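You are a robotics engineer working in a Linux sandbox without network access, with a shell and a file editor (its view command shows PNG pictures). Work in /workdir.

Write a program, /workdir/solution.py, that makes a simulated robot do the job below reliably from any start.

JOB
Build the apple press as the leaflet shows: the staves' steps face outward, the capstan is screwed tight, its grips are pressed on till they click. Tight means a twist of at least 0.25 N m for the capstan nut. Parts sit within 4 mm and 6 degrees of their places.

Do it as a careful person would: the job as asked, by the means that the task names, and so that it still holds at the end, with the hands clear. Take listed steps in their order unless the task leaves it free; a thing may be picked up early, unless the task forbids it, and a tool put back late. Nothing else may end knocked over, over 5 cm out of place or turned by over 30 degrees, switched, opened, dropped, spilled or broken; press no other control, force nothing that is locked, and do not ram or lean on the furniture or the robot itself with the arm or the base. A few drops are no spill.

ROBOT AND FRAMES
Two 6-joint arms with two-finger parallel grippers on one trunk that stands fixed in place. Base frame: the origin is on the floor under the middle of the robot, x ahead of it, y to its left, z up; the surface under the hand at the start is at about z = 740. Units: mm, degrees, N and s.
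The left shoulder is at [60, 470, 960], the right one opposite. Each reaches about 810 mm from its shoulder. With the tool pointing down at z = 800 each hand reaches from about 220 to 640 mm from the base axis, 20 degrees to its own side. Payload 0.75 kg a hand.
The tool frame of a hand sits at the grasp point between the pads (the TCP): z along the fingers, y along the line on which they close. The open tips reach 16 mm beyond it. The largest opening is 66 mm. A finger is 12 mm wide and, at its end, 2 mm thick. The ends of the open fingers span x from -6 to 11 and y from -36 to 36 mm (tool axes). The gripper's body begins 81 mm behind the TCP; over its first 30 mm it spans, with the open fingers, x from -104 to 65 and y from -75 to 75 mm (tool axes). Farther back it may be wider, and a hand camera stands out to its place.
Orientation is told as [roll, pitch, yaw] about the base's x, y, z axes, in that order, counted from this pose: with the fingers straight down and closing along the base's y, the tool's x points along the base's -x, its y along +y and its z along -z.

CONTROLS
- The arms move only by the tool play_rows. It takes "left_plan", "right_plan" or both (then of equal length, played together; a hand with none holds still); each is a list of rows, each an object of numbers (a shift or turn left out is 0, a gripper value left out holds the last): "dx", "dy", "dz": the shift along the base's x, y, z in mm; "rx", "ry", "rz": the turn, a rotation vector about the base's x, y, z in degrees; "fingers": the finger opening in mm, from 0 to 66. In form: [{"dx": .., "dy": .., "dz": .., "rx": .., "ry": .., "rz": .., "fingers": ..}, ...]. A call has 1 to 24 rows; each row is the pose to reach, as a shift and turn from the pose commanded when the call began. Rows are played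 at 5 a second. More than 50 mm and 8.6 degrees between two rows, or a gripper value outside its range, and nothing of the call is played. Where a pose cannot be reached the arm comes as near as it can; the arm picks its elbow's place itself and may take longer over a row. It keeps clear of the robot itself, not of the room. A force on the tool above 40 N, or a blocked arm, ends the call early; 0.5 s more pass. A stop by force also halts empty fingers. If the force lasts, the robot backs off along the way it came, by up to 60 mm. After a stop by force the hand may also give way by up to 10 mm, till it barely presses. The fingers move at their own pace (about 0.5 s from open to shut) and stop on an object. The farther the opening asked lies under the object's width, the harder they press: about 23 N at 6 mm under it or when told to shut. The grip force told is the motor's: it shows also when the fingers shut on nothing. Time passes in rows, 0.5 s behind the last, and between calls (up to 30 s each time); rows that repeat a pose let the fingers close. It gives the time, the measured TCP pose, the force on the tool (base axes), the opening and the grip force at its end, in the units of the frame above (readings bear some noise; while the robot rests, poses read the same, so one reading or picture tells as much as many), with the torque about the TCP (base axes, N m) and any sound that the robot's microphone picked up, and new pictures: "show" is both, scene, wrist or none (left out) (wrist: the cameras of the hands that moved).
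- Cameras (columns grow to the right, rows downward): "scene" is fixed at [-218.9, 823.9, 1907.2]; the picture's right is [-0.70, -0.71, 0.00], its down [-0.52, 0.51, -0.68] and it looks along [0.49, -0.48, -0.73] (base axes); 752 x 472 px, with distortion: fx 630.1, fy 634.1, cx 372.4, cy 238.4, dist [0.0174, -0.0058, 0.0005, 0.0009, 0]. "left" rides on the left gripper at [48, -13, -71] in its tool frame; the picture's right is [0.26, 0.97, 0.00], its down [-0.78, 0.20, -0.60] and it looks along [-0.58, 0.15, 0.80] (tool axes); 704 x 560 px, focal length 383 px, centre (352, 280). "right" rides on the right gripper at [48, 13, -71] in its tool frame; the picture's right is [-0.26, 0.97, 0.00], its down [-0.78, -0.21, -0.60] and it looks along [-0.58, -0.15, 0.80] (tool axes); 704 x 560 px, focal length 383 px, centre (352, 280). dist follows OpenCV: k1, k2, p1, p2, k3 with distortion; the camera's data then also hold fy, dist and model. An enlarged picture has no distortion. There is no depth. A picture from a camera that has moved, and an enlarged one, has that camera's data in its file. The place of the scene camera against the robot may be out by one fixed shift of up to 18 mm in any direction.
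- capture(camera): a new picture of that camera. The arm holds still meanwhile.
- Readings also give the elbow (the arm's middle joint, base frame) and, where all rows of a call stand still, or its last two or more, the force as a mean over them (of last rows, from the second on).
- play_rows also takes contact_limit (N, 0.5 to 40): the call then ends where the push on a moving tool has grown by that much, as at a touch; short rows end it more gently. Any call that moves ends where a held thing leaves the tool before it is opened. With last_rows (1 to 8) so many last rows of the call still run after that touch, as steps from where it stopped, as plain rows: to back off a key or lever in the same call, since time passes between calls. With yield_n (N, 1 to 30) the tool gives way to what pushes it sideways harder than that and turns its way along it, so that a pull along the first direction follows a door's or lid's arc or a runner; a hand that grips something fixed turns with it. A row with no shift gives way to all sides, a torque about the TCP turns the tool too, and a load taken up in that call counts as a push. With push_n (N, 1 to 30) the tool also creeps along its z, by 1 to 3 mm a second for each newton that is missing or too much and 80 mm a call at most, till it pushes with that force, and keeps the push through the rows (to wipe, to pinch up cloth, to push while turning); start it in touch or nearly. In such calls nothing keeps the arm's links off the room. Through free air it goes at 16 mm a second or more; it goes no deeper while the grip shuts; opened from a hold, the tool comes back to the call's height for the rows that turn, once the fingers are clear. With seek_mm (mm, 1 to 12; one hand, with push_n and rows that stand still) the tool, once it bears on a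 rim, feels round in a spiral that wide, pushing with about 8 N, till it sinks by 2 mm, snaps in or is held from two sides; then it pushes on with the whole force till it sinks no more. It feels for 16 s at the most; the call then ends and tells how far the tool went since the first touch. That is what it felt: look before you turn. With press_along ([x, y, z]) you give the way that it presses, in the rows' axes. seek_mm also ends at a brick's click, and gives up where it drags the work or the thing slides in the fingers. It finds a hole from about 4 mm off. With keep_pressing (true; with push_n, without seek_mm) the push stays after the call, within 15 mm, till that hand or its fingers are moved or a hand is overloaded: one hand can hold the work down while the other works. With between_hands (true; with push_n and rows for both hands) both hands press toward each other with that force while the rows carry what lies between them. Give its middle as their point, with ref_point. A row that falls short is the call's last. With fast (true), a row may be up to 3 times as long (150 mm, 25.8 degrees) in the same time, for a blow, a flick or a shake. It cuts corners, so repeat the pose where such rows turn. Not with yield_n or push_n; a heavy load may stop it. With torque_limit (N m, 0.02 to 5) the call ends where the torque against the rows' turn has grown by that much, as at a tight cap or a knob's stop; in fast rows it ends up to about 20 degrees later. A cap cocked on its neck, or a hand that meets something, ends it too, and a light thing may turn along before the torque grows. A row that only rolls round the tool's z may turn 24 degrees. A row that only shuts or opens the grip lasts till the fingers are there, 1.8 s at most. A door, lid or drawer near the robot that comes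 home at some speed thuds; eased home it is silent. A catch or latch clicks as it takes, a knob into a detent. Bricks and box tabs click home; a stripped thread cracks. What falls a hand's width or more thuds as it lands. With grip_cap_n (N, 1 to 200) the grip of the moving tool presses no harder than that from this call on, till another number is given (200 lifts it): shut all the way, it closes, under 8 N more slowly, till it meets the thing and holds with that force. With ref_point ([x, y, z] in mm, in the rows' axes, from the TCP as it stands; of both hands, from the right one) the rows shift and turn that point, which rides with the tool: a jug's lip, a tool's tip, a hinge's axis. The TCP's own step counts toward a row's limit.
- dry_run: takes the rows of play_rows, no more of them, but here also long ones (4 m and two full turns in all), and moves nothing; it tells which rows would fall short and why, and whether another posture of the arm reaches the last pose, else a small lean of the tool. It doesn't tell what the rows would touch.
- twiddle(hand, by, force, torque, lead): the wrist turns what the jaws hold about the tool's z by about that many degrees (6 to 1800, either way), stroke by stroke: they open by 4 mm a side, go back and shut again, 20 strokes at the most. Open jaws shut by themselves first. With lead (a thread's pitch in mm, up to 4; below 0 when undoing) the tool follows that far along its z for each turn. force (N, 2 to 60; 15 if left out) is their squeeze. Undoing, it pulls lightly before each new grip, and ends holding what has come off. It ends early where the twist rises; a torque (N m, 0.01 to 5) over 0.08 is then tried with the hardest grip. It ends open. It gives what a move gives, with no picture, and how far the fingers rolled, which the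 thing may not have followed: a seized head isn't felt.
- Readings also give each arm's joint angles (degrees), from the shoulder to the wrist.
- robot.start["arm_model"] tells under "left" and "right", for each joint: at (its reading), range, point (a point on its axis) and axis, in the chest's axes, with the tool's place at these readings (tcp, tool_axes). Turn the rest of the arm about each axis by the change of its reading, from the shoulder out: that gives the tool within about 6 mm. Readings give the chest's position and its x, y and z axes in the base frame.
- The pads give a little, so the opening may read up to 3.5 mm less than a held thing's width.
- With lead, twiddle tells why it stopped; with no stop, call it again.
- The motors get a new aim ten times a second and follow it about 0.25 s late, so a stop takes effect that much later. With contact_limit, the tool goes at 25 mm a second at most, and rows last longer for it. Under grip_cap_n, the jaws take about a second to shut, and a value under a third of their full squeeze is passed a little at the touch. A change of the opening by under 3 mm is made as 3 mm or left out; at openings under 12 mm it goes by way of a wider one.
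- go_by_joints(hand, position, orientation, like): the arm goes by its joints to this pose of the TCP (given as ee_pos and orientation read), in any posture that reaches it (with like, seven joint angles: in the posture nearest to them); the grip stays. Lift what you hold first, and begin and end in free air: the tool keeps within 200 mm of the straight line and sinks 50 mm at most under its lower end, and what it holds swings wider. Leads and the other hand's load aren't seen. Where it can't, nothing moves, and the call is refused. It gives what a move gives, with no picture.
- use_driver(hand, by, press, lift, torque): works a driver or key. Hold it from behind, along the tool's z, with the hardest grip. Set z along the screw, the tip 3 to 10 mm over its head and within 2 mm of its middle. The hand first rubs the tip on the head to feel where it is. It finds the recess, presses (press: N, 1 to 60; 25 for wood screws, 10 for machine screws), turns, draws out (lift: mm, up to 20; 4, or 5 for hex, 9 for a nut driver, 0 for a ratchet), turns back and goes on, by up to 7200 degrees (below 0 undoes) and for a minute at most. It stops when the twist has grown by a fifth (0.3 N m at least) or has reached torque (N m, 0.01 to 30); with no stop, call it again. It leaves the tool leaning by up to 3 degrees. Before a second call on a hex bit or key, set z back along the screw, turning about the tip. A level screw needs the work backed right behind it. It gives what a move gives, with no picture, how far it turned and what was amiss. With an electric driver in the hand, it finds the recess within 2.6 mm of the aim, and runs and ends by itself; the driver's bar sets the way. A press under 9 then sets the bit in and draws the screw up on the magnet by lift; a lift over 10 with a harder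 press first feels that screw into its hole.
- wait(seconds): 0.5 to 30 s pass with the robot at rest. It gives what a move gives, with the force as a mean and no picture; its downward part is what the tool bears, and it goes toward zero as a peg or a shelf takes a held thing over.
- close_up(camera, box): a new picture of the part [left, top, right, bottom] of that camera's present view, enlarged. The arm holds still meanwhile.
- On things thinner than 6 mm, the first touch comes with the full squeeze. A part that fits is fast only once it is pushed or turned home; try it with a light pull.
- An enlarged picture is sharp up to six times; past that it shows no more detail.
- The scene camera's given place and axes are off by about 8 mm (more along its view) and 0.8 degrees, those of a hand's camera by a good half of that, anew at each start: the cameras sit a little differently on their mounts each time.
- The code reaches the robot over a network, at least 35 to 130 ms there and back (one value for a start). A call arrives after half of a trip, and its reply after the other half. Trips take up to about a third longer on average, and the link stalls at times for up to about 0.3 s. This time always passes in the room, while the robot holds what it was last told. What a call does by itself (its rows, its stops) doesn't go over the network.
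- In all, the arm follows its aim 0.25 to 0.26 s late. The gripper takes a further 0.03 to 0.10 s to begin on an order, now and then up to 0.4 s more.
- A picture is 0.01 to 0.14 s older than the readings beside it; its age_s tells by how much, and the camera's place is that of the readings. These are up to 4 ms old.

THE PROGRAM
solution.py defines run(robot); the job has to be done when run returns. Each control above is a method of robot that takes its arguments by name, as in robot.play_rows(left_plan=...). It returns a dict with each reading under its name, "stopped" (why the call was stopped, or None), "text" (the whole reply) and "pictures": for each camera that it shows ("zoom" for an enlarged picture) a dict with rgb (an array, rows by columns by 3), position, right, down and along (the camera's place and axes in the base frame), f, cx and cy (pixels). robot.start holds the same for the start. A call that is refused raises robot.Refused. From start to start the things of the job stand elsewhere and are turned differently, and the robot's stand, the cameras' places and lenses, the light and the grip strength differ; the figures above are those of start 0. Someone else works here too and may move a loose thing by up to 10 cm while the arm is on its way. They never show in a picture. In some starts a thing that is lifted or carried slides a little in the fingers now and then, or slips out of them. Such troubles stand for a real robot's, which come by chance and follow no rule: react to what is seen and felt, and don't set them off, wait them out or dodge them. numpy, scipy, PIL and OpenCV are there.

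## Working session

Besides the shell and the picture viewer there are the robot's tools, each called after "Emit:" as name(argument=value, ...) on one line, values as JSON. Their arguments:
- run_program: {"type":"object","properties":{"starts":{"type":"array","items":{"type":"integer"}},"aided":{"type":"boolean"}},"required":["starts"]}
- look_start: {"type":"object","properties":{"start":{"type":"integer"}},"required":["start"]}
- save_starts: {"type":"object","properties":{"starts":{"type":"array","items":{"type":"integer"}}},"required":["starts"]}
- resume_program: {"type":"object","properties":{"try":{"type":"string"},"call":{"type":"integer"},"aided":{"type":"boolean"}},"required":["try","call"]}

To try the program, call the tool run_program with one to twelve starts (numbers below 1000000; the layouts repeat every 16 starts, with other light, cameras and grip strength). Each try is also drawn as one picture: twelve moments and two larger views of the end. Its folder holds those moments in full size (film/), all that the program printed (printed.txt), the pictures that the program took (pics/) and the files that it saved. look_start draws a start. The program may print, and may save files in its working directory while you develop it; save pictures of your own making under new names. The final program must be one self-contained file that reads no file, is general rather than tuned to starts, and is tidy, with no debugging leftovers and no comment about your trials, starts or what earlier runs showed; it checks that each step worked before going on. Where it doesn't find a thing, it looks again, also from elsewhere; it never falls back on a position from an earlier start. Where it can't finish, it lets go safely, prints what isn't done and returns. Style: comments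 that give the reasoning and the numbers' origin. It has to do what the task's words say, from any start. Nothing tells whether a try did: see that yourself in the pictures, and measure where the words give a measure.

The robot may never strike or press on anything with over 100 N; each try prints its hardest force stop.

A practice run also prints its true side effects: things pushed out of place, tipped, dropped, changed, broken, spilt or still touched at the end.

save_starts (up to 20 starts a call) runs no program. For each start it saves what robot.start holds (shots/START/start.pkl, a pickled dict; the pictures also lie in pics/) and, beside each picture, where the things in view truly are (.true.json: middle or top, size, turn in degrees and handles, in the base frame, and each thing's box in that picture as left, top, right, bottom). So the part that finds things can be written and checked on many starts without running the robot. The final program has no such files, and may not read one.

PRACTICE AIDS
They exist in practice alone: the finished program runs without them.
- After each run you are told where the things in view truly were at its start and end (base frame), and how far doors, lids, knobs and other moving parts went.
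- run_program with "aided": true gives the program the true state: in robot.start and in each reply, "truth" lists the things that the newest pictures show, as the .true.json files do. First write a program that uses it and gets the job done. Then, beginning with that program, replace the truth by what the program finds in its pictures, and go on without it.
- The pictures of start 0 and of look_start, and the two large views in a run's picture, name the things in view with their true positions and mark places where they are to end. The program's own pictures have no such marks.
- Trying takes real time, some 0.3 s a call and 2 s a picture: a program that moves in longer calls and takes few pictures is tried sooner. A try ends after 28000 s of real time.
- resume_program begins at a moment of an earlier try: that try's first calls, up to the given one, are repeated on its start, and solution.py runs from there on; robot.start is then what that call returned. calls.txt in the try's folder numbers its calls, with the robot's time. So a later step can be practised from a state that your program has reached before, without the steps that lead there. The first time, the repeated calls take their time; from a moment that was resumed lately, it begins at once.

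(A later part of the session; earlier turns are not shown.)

```bash
cd /workdir; cat src/10_math.py src/20_mesh.py src/30_models.py
```

```text
"""Builds the apple press with two soft arms.

The arms' readings are some degrees off, so each arm first calibrates itself on the
bolted-down press base. Parts are then found by colour and measured by fitting edge
models to pictures: on the table, again in the fingers, and once more in their place.
The base lies beyond the reach of an upright hand, so every grasp is planned, leaning
as far as reach demands and checked against a height map of the table.

Lengths are mm. Angles are radians unless written with DEG. Poses are 4x4 matrices.
"""
import itertools
from functools import cached_property

import cv2
import numpy as np
from scipy.optimize import least_squares
from scipy.sparse.csgraph import dijkstra
from scipy.spatial.transform import Rotation

DEG = np.pi / 180
HANDS = ("left", "right")
UP = np.array([0.0, 0.0, 1.0])
RANDOM = np.random.default_rng(0)


class Trouble(Exception):
    """A step didn't work; the message says what was seen or felt."""


# ---------------------------------------------------------------- poses

def pose(rotation=np.eye(3), position=(0, 0, 0)):
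    """Poses from rotations and positions; like most helpers here it takes stacks too."""
    rotation, position = np.asarray(rotation), np.asarray(position)
    result = np.zeros(np.broadcast_shapes(rotation.shape[:-2], position.shape[:-1]) + (4, 4))
    result[..., :3, :3], result[..., :3, 3], result[..., 3, 3] = rotation, position, 1
    return result


def turn(axis, angle):
    """The pose that turns about the x (0), y (1) or z (2) axis."""
    i, j = (axis + 1) % 3, (axis + 2) % 3
    result = np.zeros(np.shape(angle) + (4, 4))
    result[..., axis, axis] = result[..., 3, 3] = 1
    result[..., i, i] = result[..., j, j] = np.cos(angle)
    result[..., j, i] = np.sin(angle)
    result[..., i, j] = -np.sin(angle)
    return result


def shift(x=0.0, y=0.0, z=0.0):
    return pose(position=np.stack(np.broadcast_arrays(x, y, z), -1))


def inverse(frame):
    back = np.swapaxes(frame[..., :3, :3], -1, -2)
    return pose(back, -(back @ frame[..., :3, 3:])[..., 0])


def place(frame, points):
    """Points (n, 3) given in a frame, as seen from outside it."""
    return points @ np.swapaxes(frame[..., :3, :3], -1, -2) + frame[..., None, :3, 3]


def nudge(step):
    """The pose for a shift and a rotation vector."""
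    step = np.asarray(step, float)
    return pose(Rotation.from_rotvec(step[..., 3:]).as_matrix(), step[..., :3])


def step_of(frame):
    """The shift and rotation vector of a pose: the reverse of nudge."""
    return np.concatenate([frame[..., :3, 3], Rotation.from_matrix(frame[..., :3, :3]).as_rotvec()], -1)


def norm(vectors):
    return np.linalg.norm(vectors, axis=-1)


def unit(vectors):
    return vectors / (norm(vectors)[..., None] + 1e-12)


def dot(a, b):
    return (a * b).sum(-1)


def angle_between(a, b):
    return np.arccos(np.clip(dot(unit(a), unit(b)), -1, 1))


def wrap(angle, period=2 * np.pi):
    return (angle + period / 2) % period - period / 2


def yaw_of(frame):
    return np.arctan2(frame[..., 1, 0], frame[..., 0, 0])


def spread(*sizes):
    """A covariance from standard deviations: three shifts in mm, three turns in degrees."""
    return np.diag((np.array(sizes, float) * [1, 1, 1, DEG, DEG, DEG]) ** 2)


def respread(covariance, frame):
    """A pose's covariance in its own axes, from one given in the axes that it stands in."""
    axes = np.kron(np.eye(2), frame[:3, :3].T)
    return axes @ covariance @ axes.T


# ---------------------------------------------------------------- shapes

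class Shape:
    """A surface of flat four-sided faces, with sample points along its edges.

    Each sample has its place, the edge's direction and the outward normals of the faces
    to the edge's left and right.
    """

    def __init__(self, faces, edges):
        self.faces, self.edges = faces, edges
        self.normals = face_normals(faces)
        corners = faces.reshape(-1, 3)
        self.middle = (corners.min(0) + corners.max(0)) / 2
        self.radius = norm(corners - self.middle).max()

    def __add__(self, other):
        return Shape(np.concatenate([self.faces, other.faces]), np.concatenate([self.edges, other.edges]))

    def moved(self, frame):
        edges = self.edges @ frame[:3, :3].T
        edges[:, 0] += frame[:3, 3]
        return Shape(place(frame, self.faces), edges)

    def mirrored(self):
        """The mirror image in y."""
        return Shape(self.faces[:, ::-1] * [1, -1, 1], self.edges[:, [0, 1, 3, 2]] * [1, -1, 1])

    def around(self, count):
        """Copies at even steps round the z axis."""
        return sum((self.moved(turn(2, k * 2 * np.pi / count)) for k in range(1, count)), self)

    def without_edges(self, test=lambda points: np.ones(len(points), bool)):
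        return Shape(self.faces, self.edges[~test(self.edges[:, 0])])

    def surface(self, spacing):
        """Points all over the surface and their normals, about so far apart."""
        points, normals = [], []
        for (a, b, c, d), normal in zip(self.faces, self.normals):
            u = np.linspace(0, 1, int(max(norm(b - a), norm(c - d)) / spacing) + 2)[:, None, None]
            v = np.linspace(0, 1, int(max(norm(d - a), norm(c - b)) / spacing) + 2)[None, :, None]
            points.append(((a + (b - a) * u) * (1 - v) + (d + (c - d) * u) * v).reshape(-1, 3))
            normals.append(np.tile(normal, (len(points[-1]), 1)))
        points, normals = np.concatenate(points), np.concatenate(normals)
        keep = np.unique(np.round(points / (0.7 * spacing)), axis=0, return_index=True)[1]
        return points[keep], normals[keep]

    def hides(self, eye, points, depth=0.6):
        """Which points lie behind a face, by more than depth, as seen from the eye."""
        hidden = np.zeros(len(points), bool)
        rays, to_middle = points - eye, self.middle - eye
        along = np.clip(rays @ to_middle / dot(rays, rays), 0, 1)
        near = norm(rays * along[:, None] - to_middle) < self.radius
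        if near.any():
            height = dot(self.normals, eye - self.faces[:, 0])
            corners = (self.faces[height > 0] - eye).astype(np.float32)
            rays = rays[near].astype(np.float32)
            through = rays @ self.normals[height > 0].T + height[height > 0] < -depth
            for k in range(4):
                through &= rays @ np.cross(corners[:, k], corners[:, k - 1]).T >= 0
            hidden[near] = through.any(1)
        return hidden


def face_normals(faces):
    return unit(np.cross(faces[..., 2, :] - faces[..., 0, :], faces[..., 3, :] - faces[..., 1, :]))


def loft(rings, spacing=4.0):
    """The skin over rings of corners. Rings run anticlockwise and follow each other upward."""
    rings = np.array(rings, float)
    ahead = np.roll(rings, -1, 1)
    faces = np.stack([rings[:-1], ahead[:-1], ahead[1:], rings[1:]], 2)
    normals = face_normals(faces)
    lines = [(rings[:-1], rings[1:], np.roll(normals, 1, 1), normals),
             (rings[1:-1], ahead[1:-1], normals[1:], normals[:-1])]
    if np.allclose(rings[0], rings[-1]):
        lines.append((rings[:1], ahead[:1], normals[:1], normals[-1:]))
    edges = []
    for line in lines:
        for start, end, left, right in zip(*(np.reshape(item, (-1, 3)) for item in line)):
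            length = norm(end - start)
            if length > 0.5 and left @ right < 0.9999 and norm(left) * norm(right) > 0.5:
                count = int(length / spacing + (0.3 if length < 1.6 and abs(end - start)[2] > 0.1 else 1))
                edges += [(start + (end - start) * (k + 0.5) / count, unit(end - start), left, right)
                          for k in range(count)]
    return Shape(faces[norm(normals) > 0.5], np.array(edges))


def lathe(profile, sides=32, spacing=4.0):
    """A turned shape from (radius, height) pairs. With few sides, radius is to the flats."""
    angles = (np.arange(sides) + 0.5) * 2 * np.pi / sides
    scale = 1 / np.cos(np.pi / sides)
    return loft([np.c_[r * scale * np.cos(angles), r * scale * np.sin(angles), np.full(sides, z)]
                 for r, z in profile], spacing)


def stack(levels, spacing=4.0):
    """A closed shape through level rectangles (x from, x to, y from, y to, z), lowest first."""
    rings = [np.array([(x0, y0, z), (x1, y0, z), (x1, y1, z), (x0, y1, z)], float) for x0, x1, y0, y1, z in levels]
    return loft([np.tile(rings[0].mean(0), (4, 1))] + rings + [np.tile(rings[-1].mean(0), (4, 1))], spacing)


def box(x0, x1, y0, y1, z0, z1):
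    return stack([(x0, x1, y0, y1, z0), (x0, x1, y0, y1, z1)])


# ---------------------------------------------------------------- the things of the job
# Sizes were measured by laying these shapes over enlarged pictures. Each part's origin
# is the middle of its underside as it sits in the finished press.

def disc(radius, height, bore, bevel=0.8, floor=0.0):
    """Profile of a ring with bevelled outer edges."""
    return [(bore, floor), (radius - bevel, floor), (radius, floor + bevel), (radius, height - bevel),
            (radius - bevel, height), (bore, height), (bore, floor)]


def base_shape(rim=98.6, rim_z=18.0, lip=91.6, top=20.0, a3=77.0, a4=73.6, a5=58.4, a6=55.8, spindle=6.9, tip=122.0):
    """The press base, from the floor of its bowl: a rim, two eight-sided walls with the slots between, the spindle."""
    def in_corner(points):
        bearing = wrap(np.arctan2(points[:, 1], points[:, 0]), 45 * DEG)
        return (abs(np.sin(bearing)) * norm(points[:, :2]) > 17) & (abs(norm(points[:, :2]) - 69) < 9)

    bowl = lathe([(0, -6), (rim, -6), (rim, rim_z - 1), (rim - 1, rim_z), (lip, rim_z), (lip, 0), (0, 0)], 64, 12)
    outer = lathe([(a3, 0), (a3, top), (a4, top), (71.8, top - 2), (71.8, 0)], 8, 7)
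    inner = lathe([(60, 0), (60, top - 2), (a5, top), (a6, top), (a6, 0)], 8, 7)
    rod = lathe([(spindle, 0), (spindle, tip - 4), (5.3, tip), (0, tip)], 32, 7)
    return (bowl + outer + inner).without_edges(lambda p: in_corner(p) | (p[:, 2] < 16)) + rod


def strainer_shape(radius=53.0, plate=2.0, hub=14.2, height=14.0, bore=7.6, bevel=0.4):
    return lathe([(bore, 0), (radius, 0), (radius, plate), (hub, plate), (hub, height - bevel), (hub - bevel, height),
                  (bore, height), (bore, 0)])


def board_shape(radius=53.0, plate=16.0, hub=20.0, height=28.0, bore=7.6, bevel=0.8):
    return lathe(disc(radius, plate, bore, bevel)[:5] + [(hub, plate)] + disc(hub, height, bore, bevel)[3:])


def ring_shape(radius=26.0, height=26.0, bore=7.6, bevel=0.8):
    return lathe(disc(radius, height, bore, bevel))


def stave_shape(half=5.5, width=20.0, step=88.5, neck=1.5, eaves=102.0, ridge=-2.0, height=105.0):
    """A stave; its step faces along x."""
    return stack([(-half, half, -width, width, 0), (-half, half, -width, width, step), (-half, neck, -width, width, step),
                  (-half, neck, -width, width, eaves), (ridge, ridge, -width, width, height)], 3.0)


def hoop_shape(outer=72.5, inner=68.5, height=16.0):
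    return lathe([(inner, 0), (outer, 0), (outer, height), (inner, height), (inner, 0)], 8)


def nut_shape(hub=14.7, height=22.0, bore=7.4, length=73.0, half=8.3, low=10.0, high=17.8, arm=62.0, pin=3.9, top=34.0):
    """The capstan nut; its bar lies along x."""
    peg = lathe([(pin, high), (pin, top - 0.8), (pin - 0.8, top), (0, top)], 24, 2.0).moved(shift(arm))
    bar = box(10, length, -half, half, low, high).without_edges(lambda p: p[:, 0] < hub + 1)
    return lathe(disc(hub, height, bore, 0.5)) + (bar + peg).around(2)


def grip_shape(foot=11.6, radius=12.8, belly=30.0, neck=12.5, shoulder=33.0, cap=7.0, height=40.0, bore=4.2):
    return lathe([(bore, 0), (foot, 0), (radius, belly), (neck, shoulder), (cap, height), (0, height)],
                 32, 2.0) + lathe([(0, 20), (bore, 20), (bore, 0), (bore + 0.4, 0)], 24)


def finger_shape():
    """The finger on the tool's +y side with the jaws shut, in tool axes."""
    return stack([(-19, 19, 8, 24, -81), (-20, 20, 7, 24, -66), (-25, 27, 5.5, 25, -59), (-24.5, 29.5, 4.5, 25, -50),
                  (-20, 19.5, 4, 21.5, -36), (-5, 7.5, 0, 2.3, 16)])


def palm_shape(hand):
    """The rest of a hand: the jaws' rail, the motor and wrist, the camera, and the box on its back."""
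    lens = box(-9, 9, -9, 9, -19, -1).moved(camera_mount(hand))
    back = box(-23, 23, -22, 22, -13, 13).moved(shift(-81, 0, -118) @ turn(1, 25 * DEG))
    return (box(-20, 20, -75, 75, -102, -79) + box(-28, 28, -28, 28, -215, -102) + lens + back
            + box(-60, -28, -20, 20, -140, -118) + box(20, 52, -18, 18, -100, -84))


def camera_mount(hand):
    """The camera's stated place: 50 mm off the tool's axis, 14.8 degrees round it, tipped in by 36.6."""
    return turn(2, (-14.8 if hand == "left" else 14.8) * DEG) @ shift(50, 0, -71) @ turn(1, -36.6 * DEG) @ turn(2, 90 * DEG)


FINGERS = (finger_shape(), finger_shape().mirrored())
```

```bash
cd /workdir; cat src/40_vision.py src/50_kin.py
```

```text
# ---------------------------------------------------------------- pictures

class Picture:
    """A camera's picture, with the camera's pose and what else stood in its view."""

    DIRECTIONS = 12

    def __init__(self, data, frame, occluders=()):
        self.rgb, self.focal = data["rgb"], data["f"]
        # The given centre counts from the picture's corner, array indices from a pixel's middle.
        self.centre = np.array([data["cx"], data["cy"]]) - 0.5
        self.size = np.array(self.rgb.shape[1::-1])
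        self.frame, self.occluders = frame, list(occluders)

    @cached_property
    def tone(self):
        """Log colour, in which a step is the same size in light and shade."""
        return np.log(cv2.GaussianBlur(self.rgb.astype(np.float32), (0, 0), 0.8) + 15)

    @cached_property
    def slopes(self):
        """The steepest channel's slope per pixel, across and down."""
        across, down = (cv2.Sobel(self.tone, -1, *order, scale=1 / 8) for order in ((1, 0), (0, 1)))
        best = np.argmax(across ** 2 + down ** 2, 2)[..., None]
        return [np.take_along_axis(slope, best, 2)[..., 0] for slope in (across, down)]

    @cached_property
    def faint(self):
        """The least slope that stands out of this picture's grain."""
        return max(0.012, 3.5 * float(np.median(np.hypot(*self.slopes)[::4, ::4])))

    @cached_property
    def edge_distance(self):
        """Quarter pixels to the nearest edge that brightens in each direction, then either way."""
        across, down = ((slope * 2e4).clip(-3e4, 3e4).astype(np.int16) for slope in self.slopes)
        edge = cv2.Canny(across, down, 2e4 * self.faint, 3.5e4 * self.faint, L2gradient=True) > 0
        heading = np.arctan2(down[edge], across[edge])
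        maps = []
        for k in range(self.DIRECTIONS):
            empty = np.ones(edge.shape, np.uint8)
            empty[edge] = abs(wrap(heading - k * 2 * np.pi / self.DIRECTIONS)) > 24 * DEG
            maps.append((cv2.distanceTransform(empty, cv2.DIST_L2, 3).clip(0, 63) * 4).astype(np.uint8))
        return np.concatenate([maps, np.minimum(maps, np.roll(maps, self.DIRECTIONS // 2, 0))])

    def pixels(self, local):
        return self.centre + self.focal * local[..., :2] / np.maximum(local[..., 2:], 1)

    def project(self, points):
        return self.pixels(place(inverse(self.frame), points))

    def holds(self, pixels, margin=2):
        return ((pixels >= margin) & (pixels <= self.size - 1 - margin)).all(-1)

    def sees(self, points):
        seen = self.holds(self.project(points))
        for shape, frame in self.occluders:
            back = inverse(frame)
            seen[seen] = ~shape.hides(place(back, self.frame[None, :3, 3])[0], place(back, points[seen]))
        return seen

    def ground(self, pixels, height):
        """Where the rays through these pixels meet a level plane."""
        rays = np.c_[(pixels - self.centre) / self.focal, np.ones(len(pixels))] @ self.frame[:3, :3].T
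        return self.frame[:3, 3] + rays * (height - self.frame[2, 3]) / np.minimum(rays[:, 2:], -1e-3)


def sample(image, pixels):
    pixels = pixels.astype(np.float32)
    return cv2.remap(image, pixels[..., 0], pixels[..., 1], cv2.INTER_LINEAR, borderMode=cv2.BORDER_REPLICATE)


# ---------------------------------------------------------------- fitting a shape to pictures

class Outline:
    """The edge samples of a shape that a picture should show when the shape is at a pose."""

    def __init__(self, picture, shape, frame, lit_from_above=False):
        self.picture = picture
        eye = place(inverse(frame), picture.frame[None, :3, 3])[0]
        points, tangents, left, right = shape.edges.transpose(1, 0, 2)
        toward = unit(eye - points)
        left_seen, right_seen = dot(left, toward) > 0, dot(right, toward) > 0
        convex = dot(np.cross(left, right), tangents) > 0
        contour = (left_seen != right_seen) & convex
        crease = left_seen & right_seen & convex & (dot(left, right) < 0.85)
        # Between faces of one paint the one that looks up more is the brighter, and an
        # upward face is brighter than the hollow behind it.
        lift = np.where(left_seen, left[:, 2], 0.3) - np.where(right_seen, right[:, 2], 0.3)
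        sign = np.sign(lift) * (abs(lift) > 0.25) * lit_from_above
        if lit_from_above:
            crease &= abs(lift) > 0.6
        keep = (contour | crease) & (abs(dot(tangents, toward)) < 0.97)
        keep[keep] = picture.sees(place(frame, points[keep]))
        keep[keep] = ~shape.hides(eye, points[keep], 0.2)
        self.points, self.tangents, self.sign = points[keep], tangents[keep], sign[keep]
        self.contour = contour[keep]

    def project(self, frames, chosen=slice(None)):
        """Camera coordinates, pixels and the pixel direction to each edge's left."""
        to_camera = inverse(self.picture.frame) @ frames
        local = place(to_camera, self.points[chosen])
        heading = self.tangents[chosen] @ np.swapaxes(to_camera[..., :3, :3], -1, -2)
        along = unit(heading[..., :2] * local[..., 2:] - local[..., :2] * heading[..., 2:])
        return local, self.picture.pixels(local), along[..., ::-1] * [1, -1]

    def rough_scores(self, frames, slack):
        """For many poses, the number of samples with a like edge within slack mm."""
        picture, stride = self.picture, len(self.points) // 140 + 1
        chosen = slice(RANDOM.integers(stride), None, stride)
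        local, pixels, normals = self.project(frames, chosen)
        sign, count = self.sign[chosen], picture.DIRECTIONS
        heading = np.arctan2(normals[..., 1], normals[..., 0]) + np.pi * (sign < 0)
        layer = np.round(heading * count / (2 * np.pi)).astype(int) % count + count * (sign == 0)
        column, row = np.moveaxis(np.round(pixels.clip(0, picture.size - 1)).astype(int), -1, 0)
        reach = np.clip(slack * picture.focal / local[..., 2], 1.5, 60)
        near = np.maximum(1 - picture.edge_distance[layer, row, column] / 4 / reach, 0)
        return stride * np.where(picture.holds(pixels, 0), near, 0.3).sum(-1)

    def match(self, frame, slack):
        """Per sample: the gap in mm to the best edge within slack mm, its weight, and how a pose step closes it."""
        picture = self.picture
        local, pixels, normals = self.project(frame)
        scale = picture.focal / local[:, 2]
        reach = np.clip(slack * scale, 1.8, 30)
        offsets = np.arange(-np.ceil(reach.max()) - 1.5, np.ceil(reach.max()) + 1.6, 0.5)
        line = pixels[:, None] + normals[:, None] * offsets[:, None]
        beside = normals[:, None, ::-1] * [1.3, -1.3]
        profile = sum(sample(picture.tone, line + k * beside) for k in (-1, 0, 1)) / 3
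        change = profile[:, 2:] - profile[:, :-2]
        slope = np.where(self.sign[:, None] == 0, abs(change).max(2), (change * self.sign[:, None, None]).max(2))
        before, slope, after, offsets = slope[:, :-2], slope[:, 1:-1], slope[:, 2:], offsets[2:-2]
        strength = np.maximum(slope - picture.faint, 0)
        strength = strength / (strength + 2 * picture.faint) * ((slope >= before) & (slope > after))
        best = np.argmax(strength * np.maximum(1 - (offsets / (1.2 * reach[:, None])) ** 2, 0), 1)
        a, b, c, weight = (item[np.arange(len(best)), best] for item in (before, slope, after, strength))
        gap = offsets[best] + np.clip(0.25 * (a - c) / np.minimum(a - 2 * b + c, -1e-9), -0.5, 0.5)
        pull = np.c_[normals, -dot(normals, local[:, :2]) / local[:, 2]] @ picture.frame[:3, :3].T @ frame[:3, :3]
        weight = weight * (abs(gap) < 1.2 * reach) * picture.holds(pixels)
        return gap / scale, weight, np.c_[pull, np.cross(self.points, pull)], 1 / scale


class Fit:
    """A fitted pose, its covariance, and how many of the samples in view found their edge."""

    def __init__(self, frame, covariance, found, count):
        self.frame, self.covariance, self.found, self.count = frame, covariance, found, count
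        self.share = found / max(count, 1)


def refine(shape, pictures, frame, guess, doubt, slacks=(1.5, 1.0, 0.6, 0.6), lit_from_above=False):
    """Gauss-Newton on the gaps between a shape's edges and the pictures', held to a guess by its doubt."""
    prior = np.linalg.inv(doubt)
    outlines = [Outline(picture, shape, frame, lit_from_above) for picture in pictures]
    outlines = [outline for outline in outlines if len(outline.points)]
    if not outlines:
        return Fit(guess, doubt, 0, 0)
    for slack in slacks:
        gap, weight, pull, pixel = (np.concatenate(item) for item in zip(*(o.match(frame, slack) for o in outlines)))
        # An edge is placed to half a pixel, a model's edge to some 0.15 mm.
        noise = np.hypot(0.5 * pixel, 0.15)
        away, step = step_of(inverse(guess) @ frame), np.zeros(6)
        for _ in range(4):
            trust = weight / (1 + ((gap - pull @ step) / np.maximum(noise, slack / 3)) ** 2) ** 2
            # Neighbouring samples share their errors, so each counts as a quarter.
            weighted = pull.T * (trust / noise ** 2 / 4)
            information = weighted @ pull + prior
            step = np.linalg.solve(information, weighted @ gap - prior @ away)
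        frame = frame @ nudge(step)
    found = (np.minimum(2 * weight, 1) * np.exp(-0.5 * ((gap - pull @ step) / (1.5 * noise)) ** 2)).sum()
    return Fit(frame, np.linalg.inv(information), found, len(gap))


def fit_shape(shape, pictures, guess, doubt, lit_from_above=False, tries=1200):
    """The pose that suits the pictures best, among those that the guess and its doubt allow.

    Poses drawn from the doubt are scored, and the best few bred with ever less spread and
    slack; those that still differ are refined.
    """
    root = np.linalg.cholesky(doubt)
    sway = np.sqrt(np.trace(doubt[:3, :3]) + np.trace(doubt[3:, 3:]) * shape.radius ** 2 / 3)
    best, width = np.zeros((1, 6)), 1.2
    while sway * width > 0.8:
        draws = np.r_[best, best[RANDOM.integers(len(best), size=tries)] + width * RANDOM.normal(size=(tries, 6))]
        outlines = [Outline(picture, shape, guess @ nudge(root @ best[0]), lit_from_above) for picture in pictures]
        frames = guess @ nudge(draws @ root.T)
        scores = sum(outline.rough_scores(frames, max(1.0, sway * width / 2.5)) for outline in outlines)
        scores = scores * (1 - 0.002 * dot(draws, draws))
        best, width = distinct(draws[np.argsort(-scores)], width / 2, 24), width * 0.55
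    fits = [refine(shape, pictures, guess @ nudge(root @ draw), guess, doubt, lit_from_above=lit_from_above)
            for draw in np.r_[distinct(best, 1.0 / sway, 4), np.zeros((1, 6))]]
    return max(fits, key=lambda fit: fit.found * np.sqrt(fit.share))


def distinct(ranked, apart, count):
    """The first few of ranked points that lie apart from each other."""
    chosen = []
    while len(ranked) and len(chosen) < count:
        chosen.append(ranked[0])
        ranked = ranked[norm(ranked - ranked[0]) > apart]
    return np.array(chosen)


# ---------------------------------------------------------------- arm geometry

TOOL_DOWN = np.diag([-1.0, 1, -1, 1])


class Geometry:
    """One arm: waist, shoulder, elbow, then a ball wrist of roll, pitch and spin."""

    ELBOW_SET = np.arctan2(60, 300)  # the upper arm runs 300 mm up and 60 mm forward

    def __init__(self, start, hand):
        model = start["arm_model"][hand]
        points = np.array(model["point"])
        self.shoulder = np.round(start["chest position"]) + points[1]
        self.upper, self.fore = np.hypot(300, 60), round(norm(points[5] - points[3]))
        self.hand = norm(points[5] - model["tcp"])
        self.mount = camera_mount(hand)

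    def links(self, joints):
        """Frames at the shoulder, elbow and wrist (before and after its pitch), and the tool's."""
        waist, lift, bend, roll, pitch, spin = np.moveaxis(np.asarray(joints), -1, 0)
        shoulder = shift(*self.shoulder) @ turn(2, waist) @ turn(1, lift + self.ELBOW_SET)
        elbow = shoulder @ shift(z=self.upper) @ turn(1, bend - self.ELBOW_SET)
        wrist = elbow @ shift(z=self.fore) @ turn(2, roll)
        palm = wrist @ turn(1, pitch)
        return shoulder, elbow, wrist, palm, palm @ turn(2, spin) @ shift(z=self.hand)

    def tool(self, joints):
        return self.links(joints)[-1]

    def joints(self, tool):
        """Elbow up and wrist bent forward. Out of reach, the elbow comes out straight."""
        x, y, z = np.moveaxis(tool[..., :3, 3] - tool[..., :3, 2] * self.hand - self.shoulder, -1, 0)
        cosine = (x * x + y * y + z * z - self.upper ** 2 - self.fore ** 2) / (2 * self.upper * self.fore)
        bend, waist = np.arccos(np.clip(cosine, -1, 1)), np.arctan2(y, x)
        lift = np.arctan2(np.hypot(x, y), z) - np.arctan2(self.fore * np.sin(bend), self.upper + self.fore * np.cos(bend))
        rest = inverse(turn(2, waist) @ turn(1, lift + bend)) @ tool
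        return np.stack([waist, lift - self.ELBOW_SET, bend + self.ELBOW_SET, np.arctan2(rest[..., 1, 2], rest[..., 0, 2]),
                         np.arccos(np.clip(rest[..., 2, 2], -1, 1)), np.arctan2(rest[..., 2, 1], -rest[..., 2, 0])], -1)

    def jacobian(self, joints):
        shoulder, elbow, wrist, palm, tool = self.links(joints)
        axes = np.array([UP, shoulder[:3, 1], elbow[:3, 1], wrist[:3, 2], palm[:3, 1], tool[:3, 2]])
        points = np.array([link[:3, 3] for link in (shoulder, shoulder, elbow, wrist, wrist, wrist)])
        return np.r_[np.cross(axes, tool[:3, 3] - points).T, axes.T]


def read_tool(reply, hand):
    rotation = Rotation.from_euler("xyz", reply[hand + "_orientation"], degrees=True).as_matrix()
    return pose(rotation, reply[hand + "_ee_pos"]) @ TOOL_DOWN


def read_camera(data):
    rotation = Rotation.from_matrix(np.c_[data["right"], data["down"], data["along"]])
    return pose(rotation.as_matrix(), data["position"])


class Calibration:
    """Where the arms, their cameras and the press base truly are.

    Each joint reads wrong by a constant of a few degrees, and each camera sits a few
    millimetres off its stated place. Views of the base from many postures give both.
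    """

    def __init__(self, geometry, base_guess):
        self.geometry, self.views = geometry, []
        # Per hand six joint offsets and the camera's shift and turn; then the base's place and yaw.
        self.guess = np.r_[np.zeros(24), base_guess, 0]
        self.doubt = np.r_[np.tile([2.2 * DEG] * 6 + [3.0] * 3 + [0.3 * DEG] * 3, 2), 25, 25, 3, 8 * DEG]
        self.values, self.covariance = self.guess.copy(), np.diag(self.doubt ** 2)

    def offsets(self, hand, values=None):
        return (self.values if values is None else values)[12 * HANDS.index(hand):][:6]

    def mount(self, hand, values=None):
        return self.geometry[hand].mount @ nudge((self.values if values is None else values)[12 * HANDS.index(hand):][6:12])

    def base(self, values=None):
        values = self.values if values is None else values
        return shift(*values[24:27]) @ turn(2, values[27])

    def read_joints(self, hand, data):
        """The joint readings at which a picture was taken."""
        return self.geometry[hand].joints(read_camera(data) @ inverse(self.geometry[hand].mount))

    def camera(self, hand, readings, values=None):
        return self.geometry[hand].tool(readings + self.offsets(hand, values)) @ self.mount(hand, values)

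    def base_doubt(self, hand, readings):
        """How far the base may seem to lie from its place in a picture, as a covariance."""
        def seen(values):
            return inverse(self.camera(hand, readings, values)) @ self.base(values)

        back = inverse(seen(self.values))
        slopes = np.stack([step_of(back @ seen(self.values + 1e-4 * row)) / 1e-4 for row in np.eye(28)], -1)
        return slopes @ self.covariance @ np.swapaxes(slopes, -1, -2) + spread(0.4, 0.4, 0.4, 0.1, 0.1, 0.1)

    def add(self, hand, readings, base_in_camera, covariance):
        """Take in a view and throw out the one that then fits worst, if it fits badly; gives the gain in views."""
        whiten = np.linalg.inv(np.linalg.cholesky(covariance + spread(0.15, 0.15, 0.15, 0.04, 0.04, 0.04)))
        self.views.append((hand, readings, base_in_camera, whiten))
        self.solve()
        misfits = norm(self.misfits(self.values))
        if misfits.max() < 7:
            return 1
        del self.views[misfits.argmax()]
        self.solve()
        return 0

    def misfits(self, values):
        """Per view, how far the base seems off its place, in standard deviations."""
        result = np.zeros((len(self.views), 6))
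        for hand in HANDS:
            own = [k for k, view in enumerate(self.views) if view[0] == hand]
            if own:
                readings, seen, whiten = (np.array([self.views[k][item] for k in own]) for item in (1, 2, 3))
                steps = step_of(inverse(self.camera(hand, readings, values) @ seen) @ self.base(values))
                result[own] = (whiten @ steps[..., None])[..., 0]
        return result

    def solve(self):
        solution = least_squares(lambda values: np.r_[self.misfits(values).ravel(), (values - self.guess) / self.doubt],
                                 self.values, x_scale=self.doubt, method="lm")
        self.values, self.covariance = solution.x, np.linalg.inv(solution.jac.T @ solution.jac)
```

```bash
cd /workdir; cat src/55_arm.py src/60_space.py
```

```text
# ---------------------------------------------------------------- moving a soft arm

OPEN = 66.0


class Stopped(Trouble):
    """The robot ended a move by itself."""


class Friction:
    """How far a joint's aim must lie beyond the place where it is to stop.

    A joint sags with its load, and sticks within a band that widens with the load. The
    figures come from slow moves up and down; each settled move refines them.
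    """

    def __init__(self):
        # Per joint, in degrees: sag per N m, band, band per N m, and a rest that follows what is carried.
        self.values = np.array([[0, 0.12, 0, 0], [-0.185, 0.73, 0.062, 0], [-0.14, 0.25, 0.08, 0],
                                [0, 0.12, 0, 0], [-0.5, 0.2, 0, 0], [0, 0.15, 0, 0]]) * DEG
        doubt = np.array([[0, 0.04, 0, 0.02], [0.02, 0.15, 0.015, 0.08], [0.04, 0.1, 0.02, 0.08],
                          [0, 0.05, 0, 0.05], [0.3, 0.06, 0, 0.05], [0, 0.05, 0, 0.05]]) * DEG
        self.covariance = doubt[:, :, None] ** 2 * np.eye(4)

    @staticmethod
    def terms(load, way):
        return np.stack([load, way, way * abs(load), np.ones_like(load)], -1)

    def lead(self, load, way):
        return dot(self.terms(load, way), self.values)

    def learn(self, load, way, lead, noise):
        for joint in np.nonzero(way)[0]:
            terms, covariance = self.terms(load, way)[joint], self.covariance[joint]
            covariance[3, 3] += (0.015 * DEG) ** 2
            variance = terms @ covariance @ terms + noise[joint] ** 2
            surprise = lead[joint] - terms @ self.values[joint]
            if surprise ** 2 < 12 * variance:
                gain = covariance @ terms / variance
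                self.values[joint] += gain * surprise
                covariance -= np.outer(gain, gain) * variance


class Arm:
    """One arm, commanded in true joint angles."""

    # Readings kept well inside the joints' ranges, away from a straight elbow or wrist,
    # and from postures in which the hand comes near its own arm.
    LOWEST = np.array([-110, -40, 33, -165, 14, -168]) * DEG
    HIGHEST = np.array([110, 67, 145, 165, 114, 168]) * DEG

    def __init__(self, robot, hand, calibration):
        self.robot, self.hand, self.calibration = robot, hand, calibration
        self.geometry, self.friction = calibration.geometry[hand], Friction()
        self.reply = {key: value for key, value in robot.start.items() if key.startswith(hand)}
        self.aim = None  # the pose last commanded, from which rows count
        self.payload = 0.0
        self.sounds = ""

    @property
    def offsets(self):
        return self.calibration.offsets(self.hand)

    @property
    def readings(self):
        return self.geometry.joints(read_tool(self.reply, self.hand))

    @property
    def joints(self):
        return self.readings + self.offsets

    @property
    def tool(self):
        return self.geometry.tool(self.joints)

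    @property
    def gap(self):
        return self.reply[self.hand + "_finger_gap"]

    def allows(self, joints):
        return ((joints - self.offsets > self.LOWEST) & (joints - self.offsets < self.HIGHEST)).all(-1)

    def strain(self, joints):
        """A cost that grows toward the limits; a nearly straight elbow is the least exact."""
        room = np.minimum(joints - self.offsets - self.LOWEST, self.HIGHEST - joints + self.offsets)
        return dot(np.exp(-np.maximum(room, 0) / (np.array([6, 4, 12, 10, 8, 8]) * DEG)), [1, 1, 2, 1, 1.5, 1])

    def load(self, joints):
        """Gravity's torque on each joint in N m, from rough masses in kg."""
        shoulder, elbow, wrist, palm, tool = self.geometry.links(joints)
        at = [link[..., :3, 3] for link in (shoulder, elbow, wrist, tool)]
        masses = [(1, 0.8, 0.3 * at[0] + 0.7 * at[1]), (2, 0.75, 0.38 * at[1] + 0.62 * at[2]),
                  (4, 0.75, 0.57 * at[2] + 0.43 * at[3]), (4, self.payload, at[3])]
        result = np.zeros(np.shape(joints))
        for joint, link in ((1, shoulder), (2, elbow), (4, palm)):
            for last, mass, centre in masses:
                if last >= joint:
                    result[..., joint] += 9.81e-3 * mass * dot(np.cross(UP, centre - link[..., :3, 3]), link[..., :3, 1])
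        return result

    def note(self, reply):
        self.reply.update({key: value for key, value in reply.items() if key.startswith(self.hand)})
        self.sounds += " ".join(map(str, np.atleast_1d(reply.get("sound") or [])))

    def anchor(self):
        """Command the present pose outright, since rows count from a pose that no reading tells."""
        self.aim = self.geometry.tool(self.readings + self.friction.lead(self.load(self.joints), np.zeros(6)))
        angles = Rotation.from_matrix((self.aim @ TOOL_DOWN)[:3, :3]).as_euler("xyz", degrees=True)
        self.note(self.robot.go_by_joints(hand=self.hand, position=self.aim[:3, 3].tolist(), orientation=angles.tolist()))

    def play(self, path, ways, fingers=None):
        """Play true joint angles as rows, each led by what friction asks for the way that its joints go."""
        if self.aim is None:
            self.anchor()
        aims = []
        for aim in self.geometry.tool(path - self.offsets + self.friction.lead(self.load(path), ways)):
            last = aims[-1] if aims else self.aim
            step = step_of(inverse(last) @ aim)
            pieces = int(max(norm(step[:3]) / 48, norm(step[3:]) / (8.3 * DEG))) + 1
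            aims += [last @ nudge(step * k / pieces) for k in range(1, pieces + 1)]
        for first in range(0, len(aims), 24):
            rows = []
            for aim in aims[first:first + 24]:
                change = np.r_[aim[:3, 3] - self.aim[:3, 3], step_of(aim @ inverse(self.aim))[3:] / DEG]
                rows.append(dict(zip(("dx", "dy", "dz", "rx", "ry", "rz"), change.tolist())))
                if fingers is not None:
                    rows[-1]["fingers"] = float(fingers)
            reply = self.robot.play_rows(**{self.hand + "_plan": rows})
            self.note(reply)
            self.aim = aim
            if reply["stopped"]:
                self.aim = None
                raise Stopped(f"the {self.hand} arm was stopped: {reply['stopped']}")

    def follow(self, path, fingers=None, free=True, hold=2):
        """Go along joint angles, one row each, and rest with the aim in the middle of the sticking band.

        An aim left at the band's edge would let the arm creep on. Only a free move teaches
        the friction model.
        """
        start = self.joints
        steps = np.diff(np.r_[[start], path], axis=0)
        ways = np.clip(steps / (0.02 * DEG), -1, 1)
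        path = np.r_[[start], path, np.repeat(path[-1:], hold + 1, 0)]
        ways = np.r_[0.8 * ways[:1], ways, np.repeat(ways[-1:], hold, 0), np.zeros((1, 6))]
        lead = self.friction.lead(self.load(path[-1]), ways[-2])
        self.play(path, ways, fingers)
        if free:
            went = (self.joints - path[max(len(path) - hold - 6, 0)]) * ways[-2]
            # Each call's aim comes out some 0.35 mm and 0.15 degrees off.
            noise = np.sqrt(np.linalg.inv(self.geometry.jacobian(path[-1])) ** 2 @ np.repeat([0.35, 0.15 * DEG], 3) ** 2)
            way = np.where((went > 0.03 * DEG) & (abs(ways[-2]) == 1), ways[-2], 0)
            self.friction.learn(self.load(path[-1]), way, lead + path[-1] - self.joints, noise + 0.03 * DEG)

    def travel(self, corners, fingers=None, speed=30.0):
        """Go through joint-space corners, easing in and out of each leg; speed is in mm a row."""
        path, last = [], self.joints
        for corner in corners:
            rows = int(1.5 * self.distance(last, corner) / speed) + 2
            path += [last + (corner - last) * (1 - np.cos(np.pi * k / rows)) / 2 for k in range(1, rows + 1)]
            last = corner
        self.follow(np.array(path), fingers)

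    @staticmethod
    def distance(first, second):
        """About how far the hand's parts travel between two postures."""
        return norm((second - first) * [600, 600, 400, 260, 260, 200])

    def line(self, start, end, speed):
        """Joint angles along a straight line between tool poses."""
        step = step_of(inverse(start) @ end)
        rows = int((norm(step[:3]) + 100 * norm(step[3:])) / speed) + 1
        return self.geometry.joints(start @ nudge(step * np.arange(1, rows + 1)[:, None] / rows))

    def slide(self, tool, speed=8.0, fingers=None, free=True):
        path = self.line(self.tool, tool, speed)
        slack = np.array([5, 2, 5, 6, 6, 4]) * DEG
        if (path - self.offsets < self.LOWEST - slack).any() or (path - self.offsets > self.HIGHEST + slack).any():
            raise Trouble(f"the {self.hand} arm can't reach that far")
        self.follow(path, fingers, free)

    def settle(self, tool, point=np.zeros(3), within=0.6, tries=4):
        """Correct till a point that rides with the tool is over its place; height may be off by more."""
        for _ in range(tries):
            error = (place(self.tool, point[None]) - place(tool, point[None]))[0]
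            if norm(error * [1, 1, 0.4]) < within and norm(step_of(inverse(tool) @ self.tool)[3:]) < 0.6 * DEG:
                break
            self.follow(self.geometry.joints(tool)[None])

    def set_fingers(self, opening, rows=3):
        self.play(np.repeat(self.joints[None], rows, 0), np.zeros((rows, 6)), opening)


# ---------------------------------------------------------------- free space

class Relief:
    """The height of everything on the table, on a 1 mm grid, and the same grown sideways by several reaches."""

    CORNER, SIZE = np.array([150, -800]), np.array([850, 1600])
    REACHES = np.array([0, 1, 2, 3, 4, 6, 8, 11, 15, 20, 25])
    FAR = 25.0

    def __init__(self, table, things):
        self.table = table
        top = np.zeros(self.SIZE[::-1], np.int16)  # in quarter millimetres
        faces = [place(frame, shape.faces[shape.normals @ frame[2, :3] > 0.01]) for shape, frame in things]
        for face in sorted(np.concatenate(faces), key=lambda face: face[:, 2].max()):
            corners = np.round((face[:, :2] - self.CORNER) * 16).astype(np.int32)
            cv2.fillConvexPoly(top, corners, max(int(4 * (face[:, 2].max() - table)), 0), shift=4)
        layers = []
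        for reach in range(self.REACHES[-1] + 1):
            if reach in self.REACHES:
                layers.append(top)
            top = cv2.dilate(top, cv2.getStructuringElement(cv2.MORPH_RECT if reach % 2 else cv2.MORPH_CROSS, (3, 3)))
        self.layers = cv2.merge(layers).reshape(-1, len(layers))

    def cells(self, points):
        index = np.clip(points[..., :2] - self.CORNER + 0.5, 0, self.SIZE - 1).astype(np.int32)
        return index[..., 1] * self.SIZE[0] + index[..., 0]

    def height(self, points, layer=0):
        return self.table + self.layers[self.cells(points), layer] / 4

    def clearance(self, points):
        """Each point's distance from the nearest thing, up to FAR; below zero inside one."""
        cells, level = self.cells(points), points[..., 2] - self.table
        near = level - self.layers[cells, -1] / 4 < self.FAR
        above = (level[near, None] - self.layers[cells[near]] / 4).astype(np.float32)
        beside = np.hypot(np.maximum(above[:, 1:], 0), (self.REACHES[:-1] + 0.5).astype(np.float32)).min(1)
        result = np.full(level.shape, self.FAR)
        result[near] = np.minimum(np.minimum(above[:, 0], beside), self.FAR)
        return result

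    def shows(self, eyes, points):
        """Whether the line from each point to its eye runs free."""
        heading = unit(eyes - points)[..., None, :]
        along = points[..., None, :] + heading * np.r_[8:60:5, 60:200:9][:, None]
        return (along[..., 2] > self.height(along)).all(-1)


class Body:
    """Points on an arm and what it carries, to try against a relief."""

    def __init__(self, arm):
        self.arm = arm
        self.fingers = [finger.surface(5.0)[0] for finger in FINGERS]
        self.palm = palm_shape(arm.hand).surface(11.0)[0]
        self.forearm = box(-28, 28, -32, 32, -200, 25).surface(22.0)[0]

    def clearance(self, relief, joints, gap, cargo=np.zeros((0, 3))):
        """The least clearance at each posture. The farther a point is from the fingertips, the more room it is given."""
        points = np.r_[self.fingers[0] + [0, gap / 2, 0], self.fingers[1] - [0, gap / 2, 0], self.palm, cargo]
        padding = 0.03 * np.maximum(-points[:, 2], 0)
        _, _, wrist, _, tool = self.arm.geometry.links(joints)
        return np.minimum((relief.clearance(place(tool, points)) - padding).min(-1),
                          relief.clearance(place(wrist, self.forearm)).min(-1) - 8)

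    def route(self, relief, goal, gap, cargo=np.zeros((0, 3)), margin=16.0):
        """Corners of a free way in joint space, from a road map whose legs are tried only when used."""
        arm, start = self.arm, self.arm.joints
        ends = np.array([start, goal])
        tight = self.clearance(relief, ends, gap, cargo) - 1.5

        def free(first, second):
            path = first + (second - first) * np.linspace(0, 1, int(arm.distance(first, second) / 12) + 3)[:, None]
            # Near an end that is itself in a tight place, the margin starts from what there is.
            needed = np.minimum((tight + 0.2 * arm.distance(path[:, None], ends)).min(1), margin)
            return (self.clearance(relief, path, gap, cargo) >= needed).all()

        if free(start, goal):
            return [goal]
        raised = [arm.geometry.joints(shift(z=rise) @ arm.geometry.tool(ends)) for rise in (30, 60, 100, 150, 220)]
        between = start + (goal - start) * RANDOM.uniform(-0.1, 1.1, (300, 1)).clip(0, 1)
        between += (RANDOM.normal([0, -12, 3, 0, -4, 0], [8, 12, 14, 12, 14, 14], (300, 6))
                    * RANDOM.uniform(0.3, 1.5, (300, 1)) * DEG)
        nodes = np.concatenate(raised + [between])
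        nodes = nodes[arm.allows(nodes)]
        nodes = np.r_[ends, nodes[self.clearance(relief, nodes, gap, cargo) > margin]]
        cost, tried = arm.distance(nodes[:, None], nodes) + 60, set()
        cost[0, 1] = np.inf
        for _ in range(500):
            before = dijkstra(cost, indices=0, return_predecessors=True)[1]
            chain = [1]
            while chain[0] > 0:
                chain.insert(0, before[chain[0]])
            if chain[0] < 0:
                break
            for leg in zip(chain, chain[1:]):
                if leg not in tried and not free(*nodes[list(leg)]):
                    cost[leg] = np.inf
                    break
                tried.add(leg)
            else:
                return list(nodes[chain[1:]])
        raise Trouble(f"the {arm.hand} arm finds no free way")


def finger_occluders(tool, gap):
    """The fingers, a little nearer to the camera and to each other than they are, so that their edges are hidden too."""
    return [(finger, tool @ shift(0.6, side * (gap / 2 - 0.7), 0.7)) for finger, side in zip(FINGERS, (1, -1))] + [
        (finger, tool @ shift(0.6, side * (gap / 2 + 0.7), 0.7)) for finger, side in zip(FINGERS, (1, -1))]


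def vantage_points(arm, targets, distances, elevations, count=4000):
    """Random reachable postures whose camera has one of the targets in the part of its picture above the fingers."""
    targets = np.atleast_2d(targets)
    targets = targets[RANDOM.integers(len(targets), size=count)]
    bearing, roll = RANDOM.uniform(-np.pi, np.pi, (2, count))
    looking = (pose(position=targets) @ turn(2, bearing) @ turn(1, (90 + RANDOM.uniform(*elevations, count)) * DEG)
               @ turn(2, roll) @ shift(z=-RANDOM.uniform(*distances, count)))
    cameras = looking @ turn(1, RANDOM.normal(0, 4, count) * DEG) @ turn(0, -RANDOM.uniform(12, 22, count) * DEG)
    joints = arm.geometry.joints(cameras @ inverse(arm.calibration.mount(arm.hand)))
    return joints[arm.allows(joints)]


def in_view(arm, joints, points, relief=None):
    """Per posture and point, whether the camera would show it past the open fingers."""
    mount, tools = arm.calibration.mount(arm.hand), arm.geometry.tool(joints)
    in_tool = place(inverse(tools), points)
    local = place(inverse(mount), in_tool)
    # The picture spans 0.92 and 0.73 of the distance to either side; a margin is left for the arm's errors.
    seen = (abs(local[..., 0]) < 0.85 * local[..., 2]) & (abs(local[..., 1]) < 0.67 * local[..., 2])
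    for finger, frame in finger_occluders(np.eye(4), OPEN - 6)[:2]:
        seen[seen] = ~finger.hides(mount[:3, 3] - frame[:3, 3], in_tool[seen] - frame[:3, 3])
    if relief:
        posture, point = np.nonzero(seen)
        seen[seen] = relief.shows((tools @ mount)[posture, :3, 3], points[point])
    return seen
```

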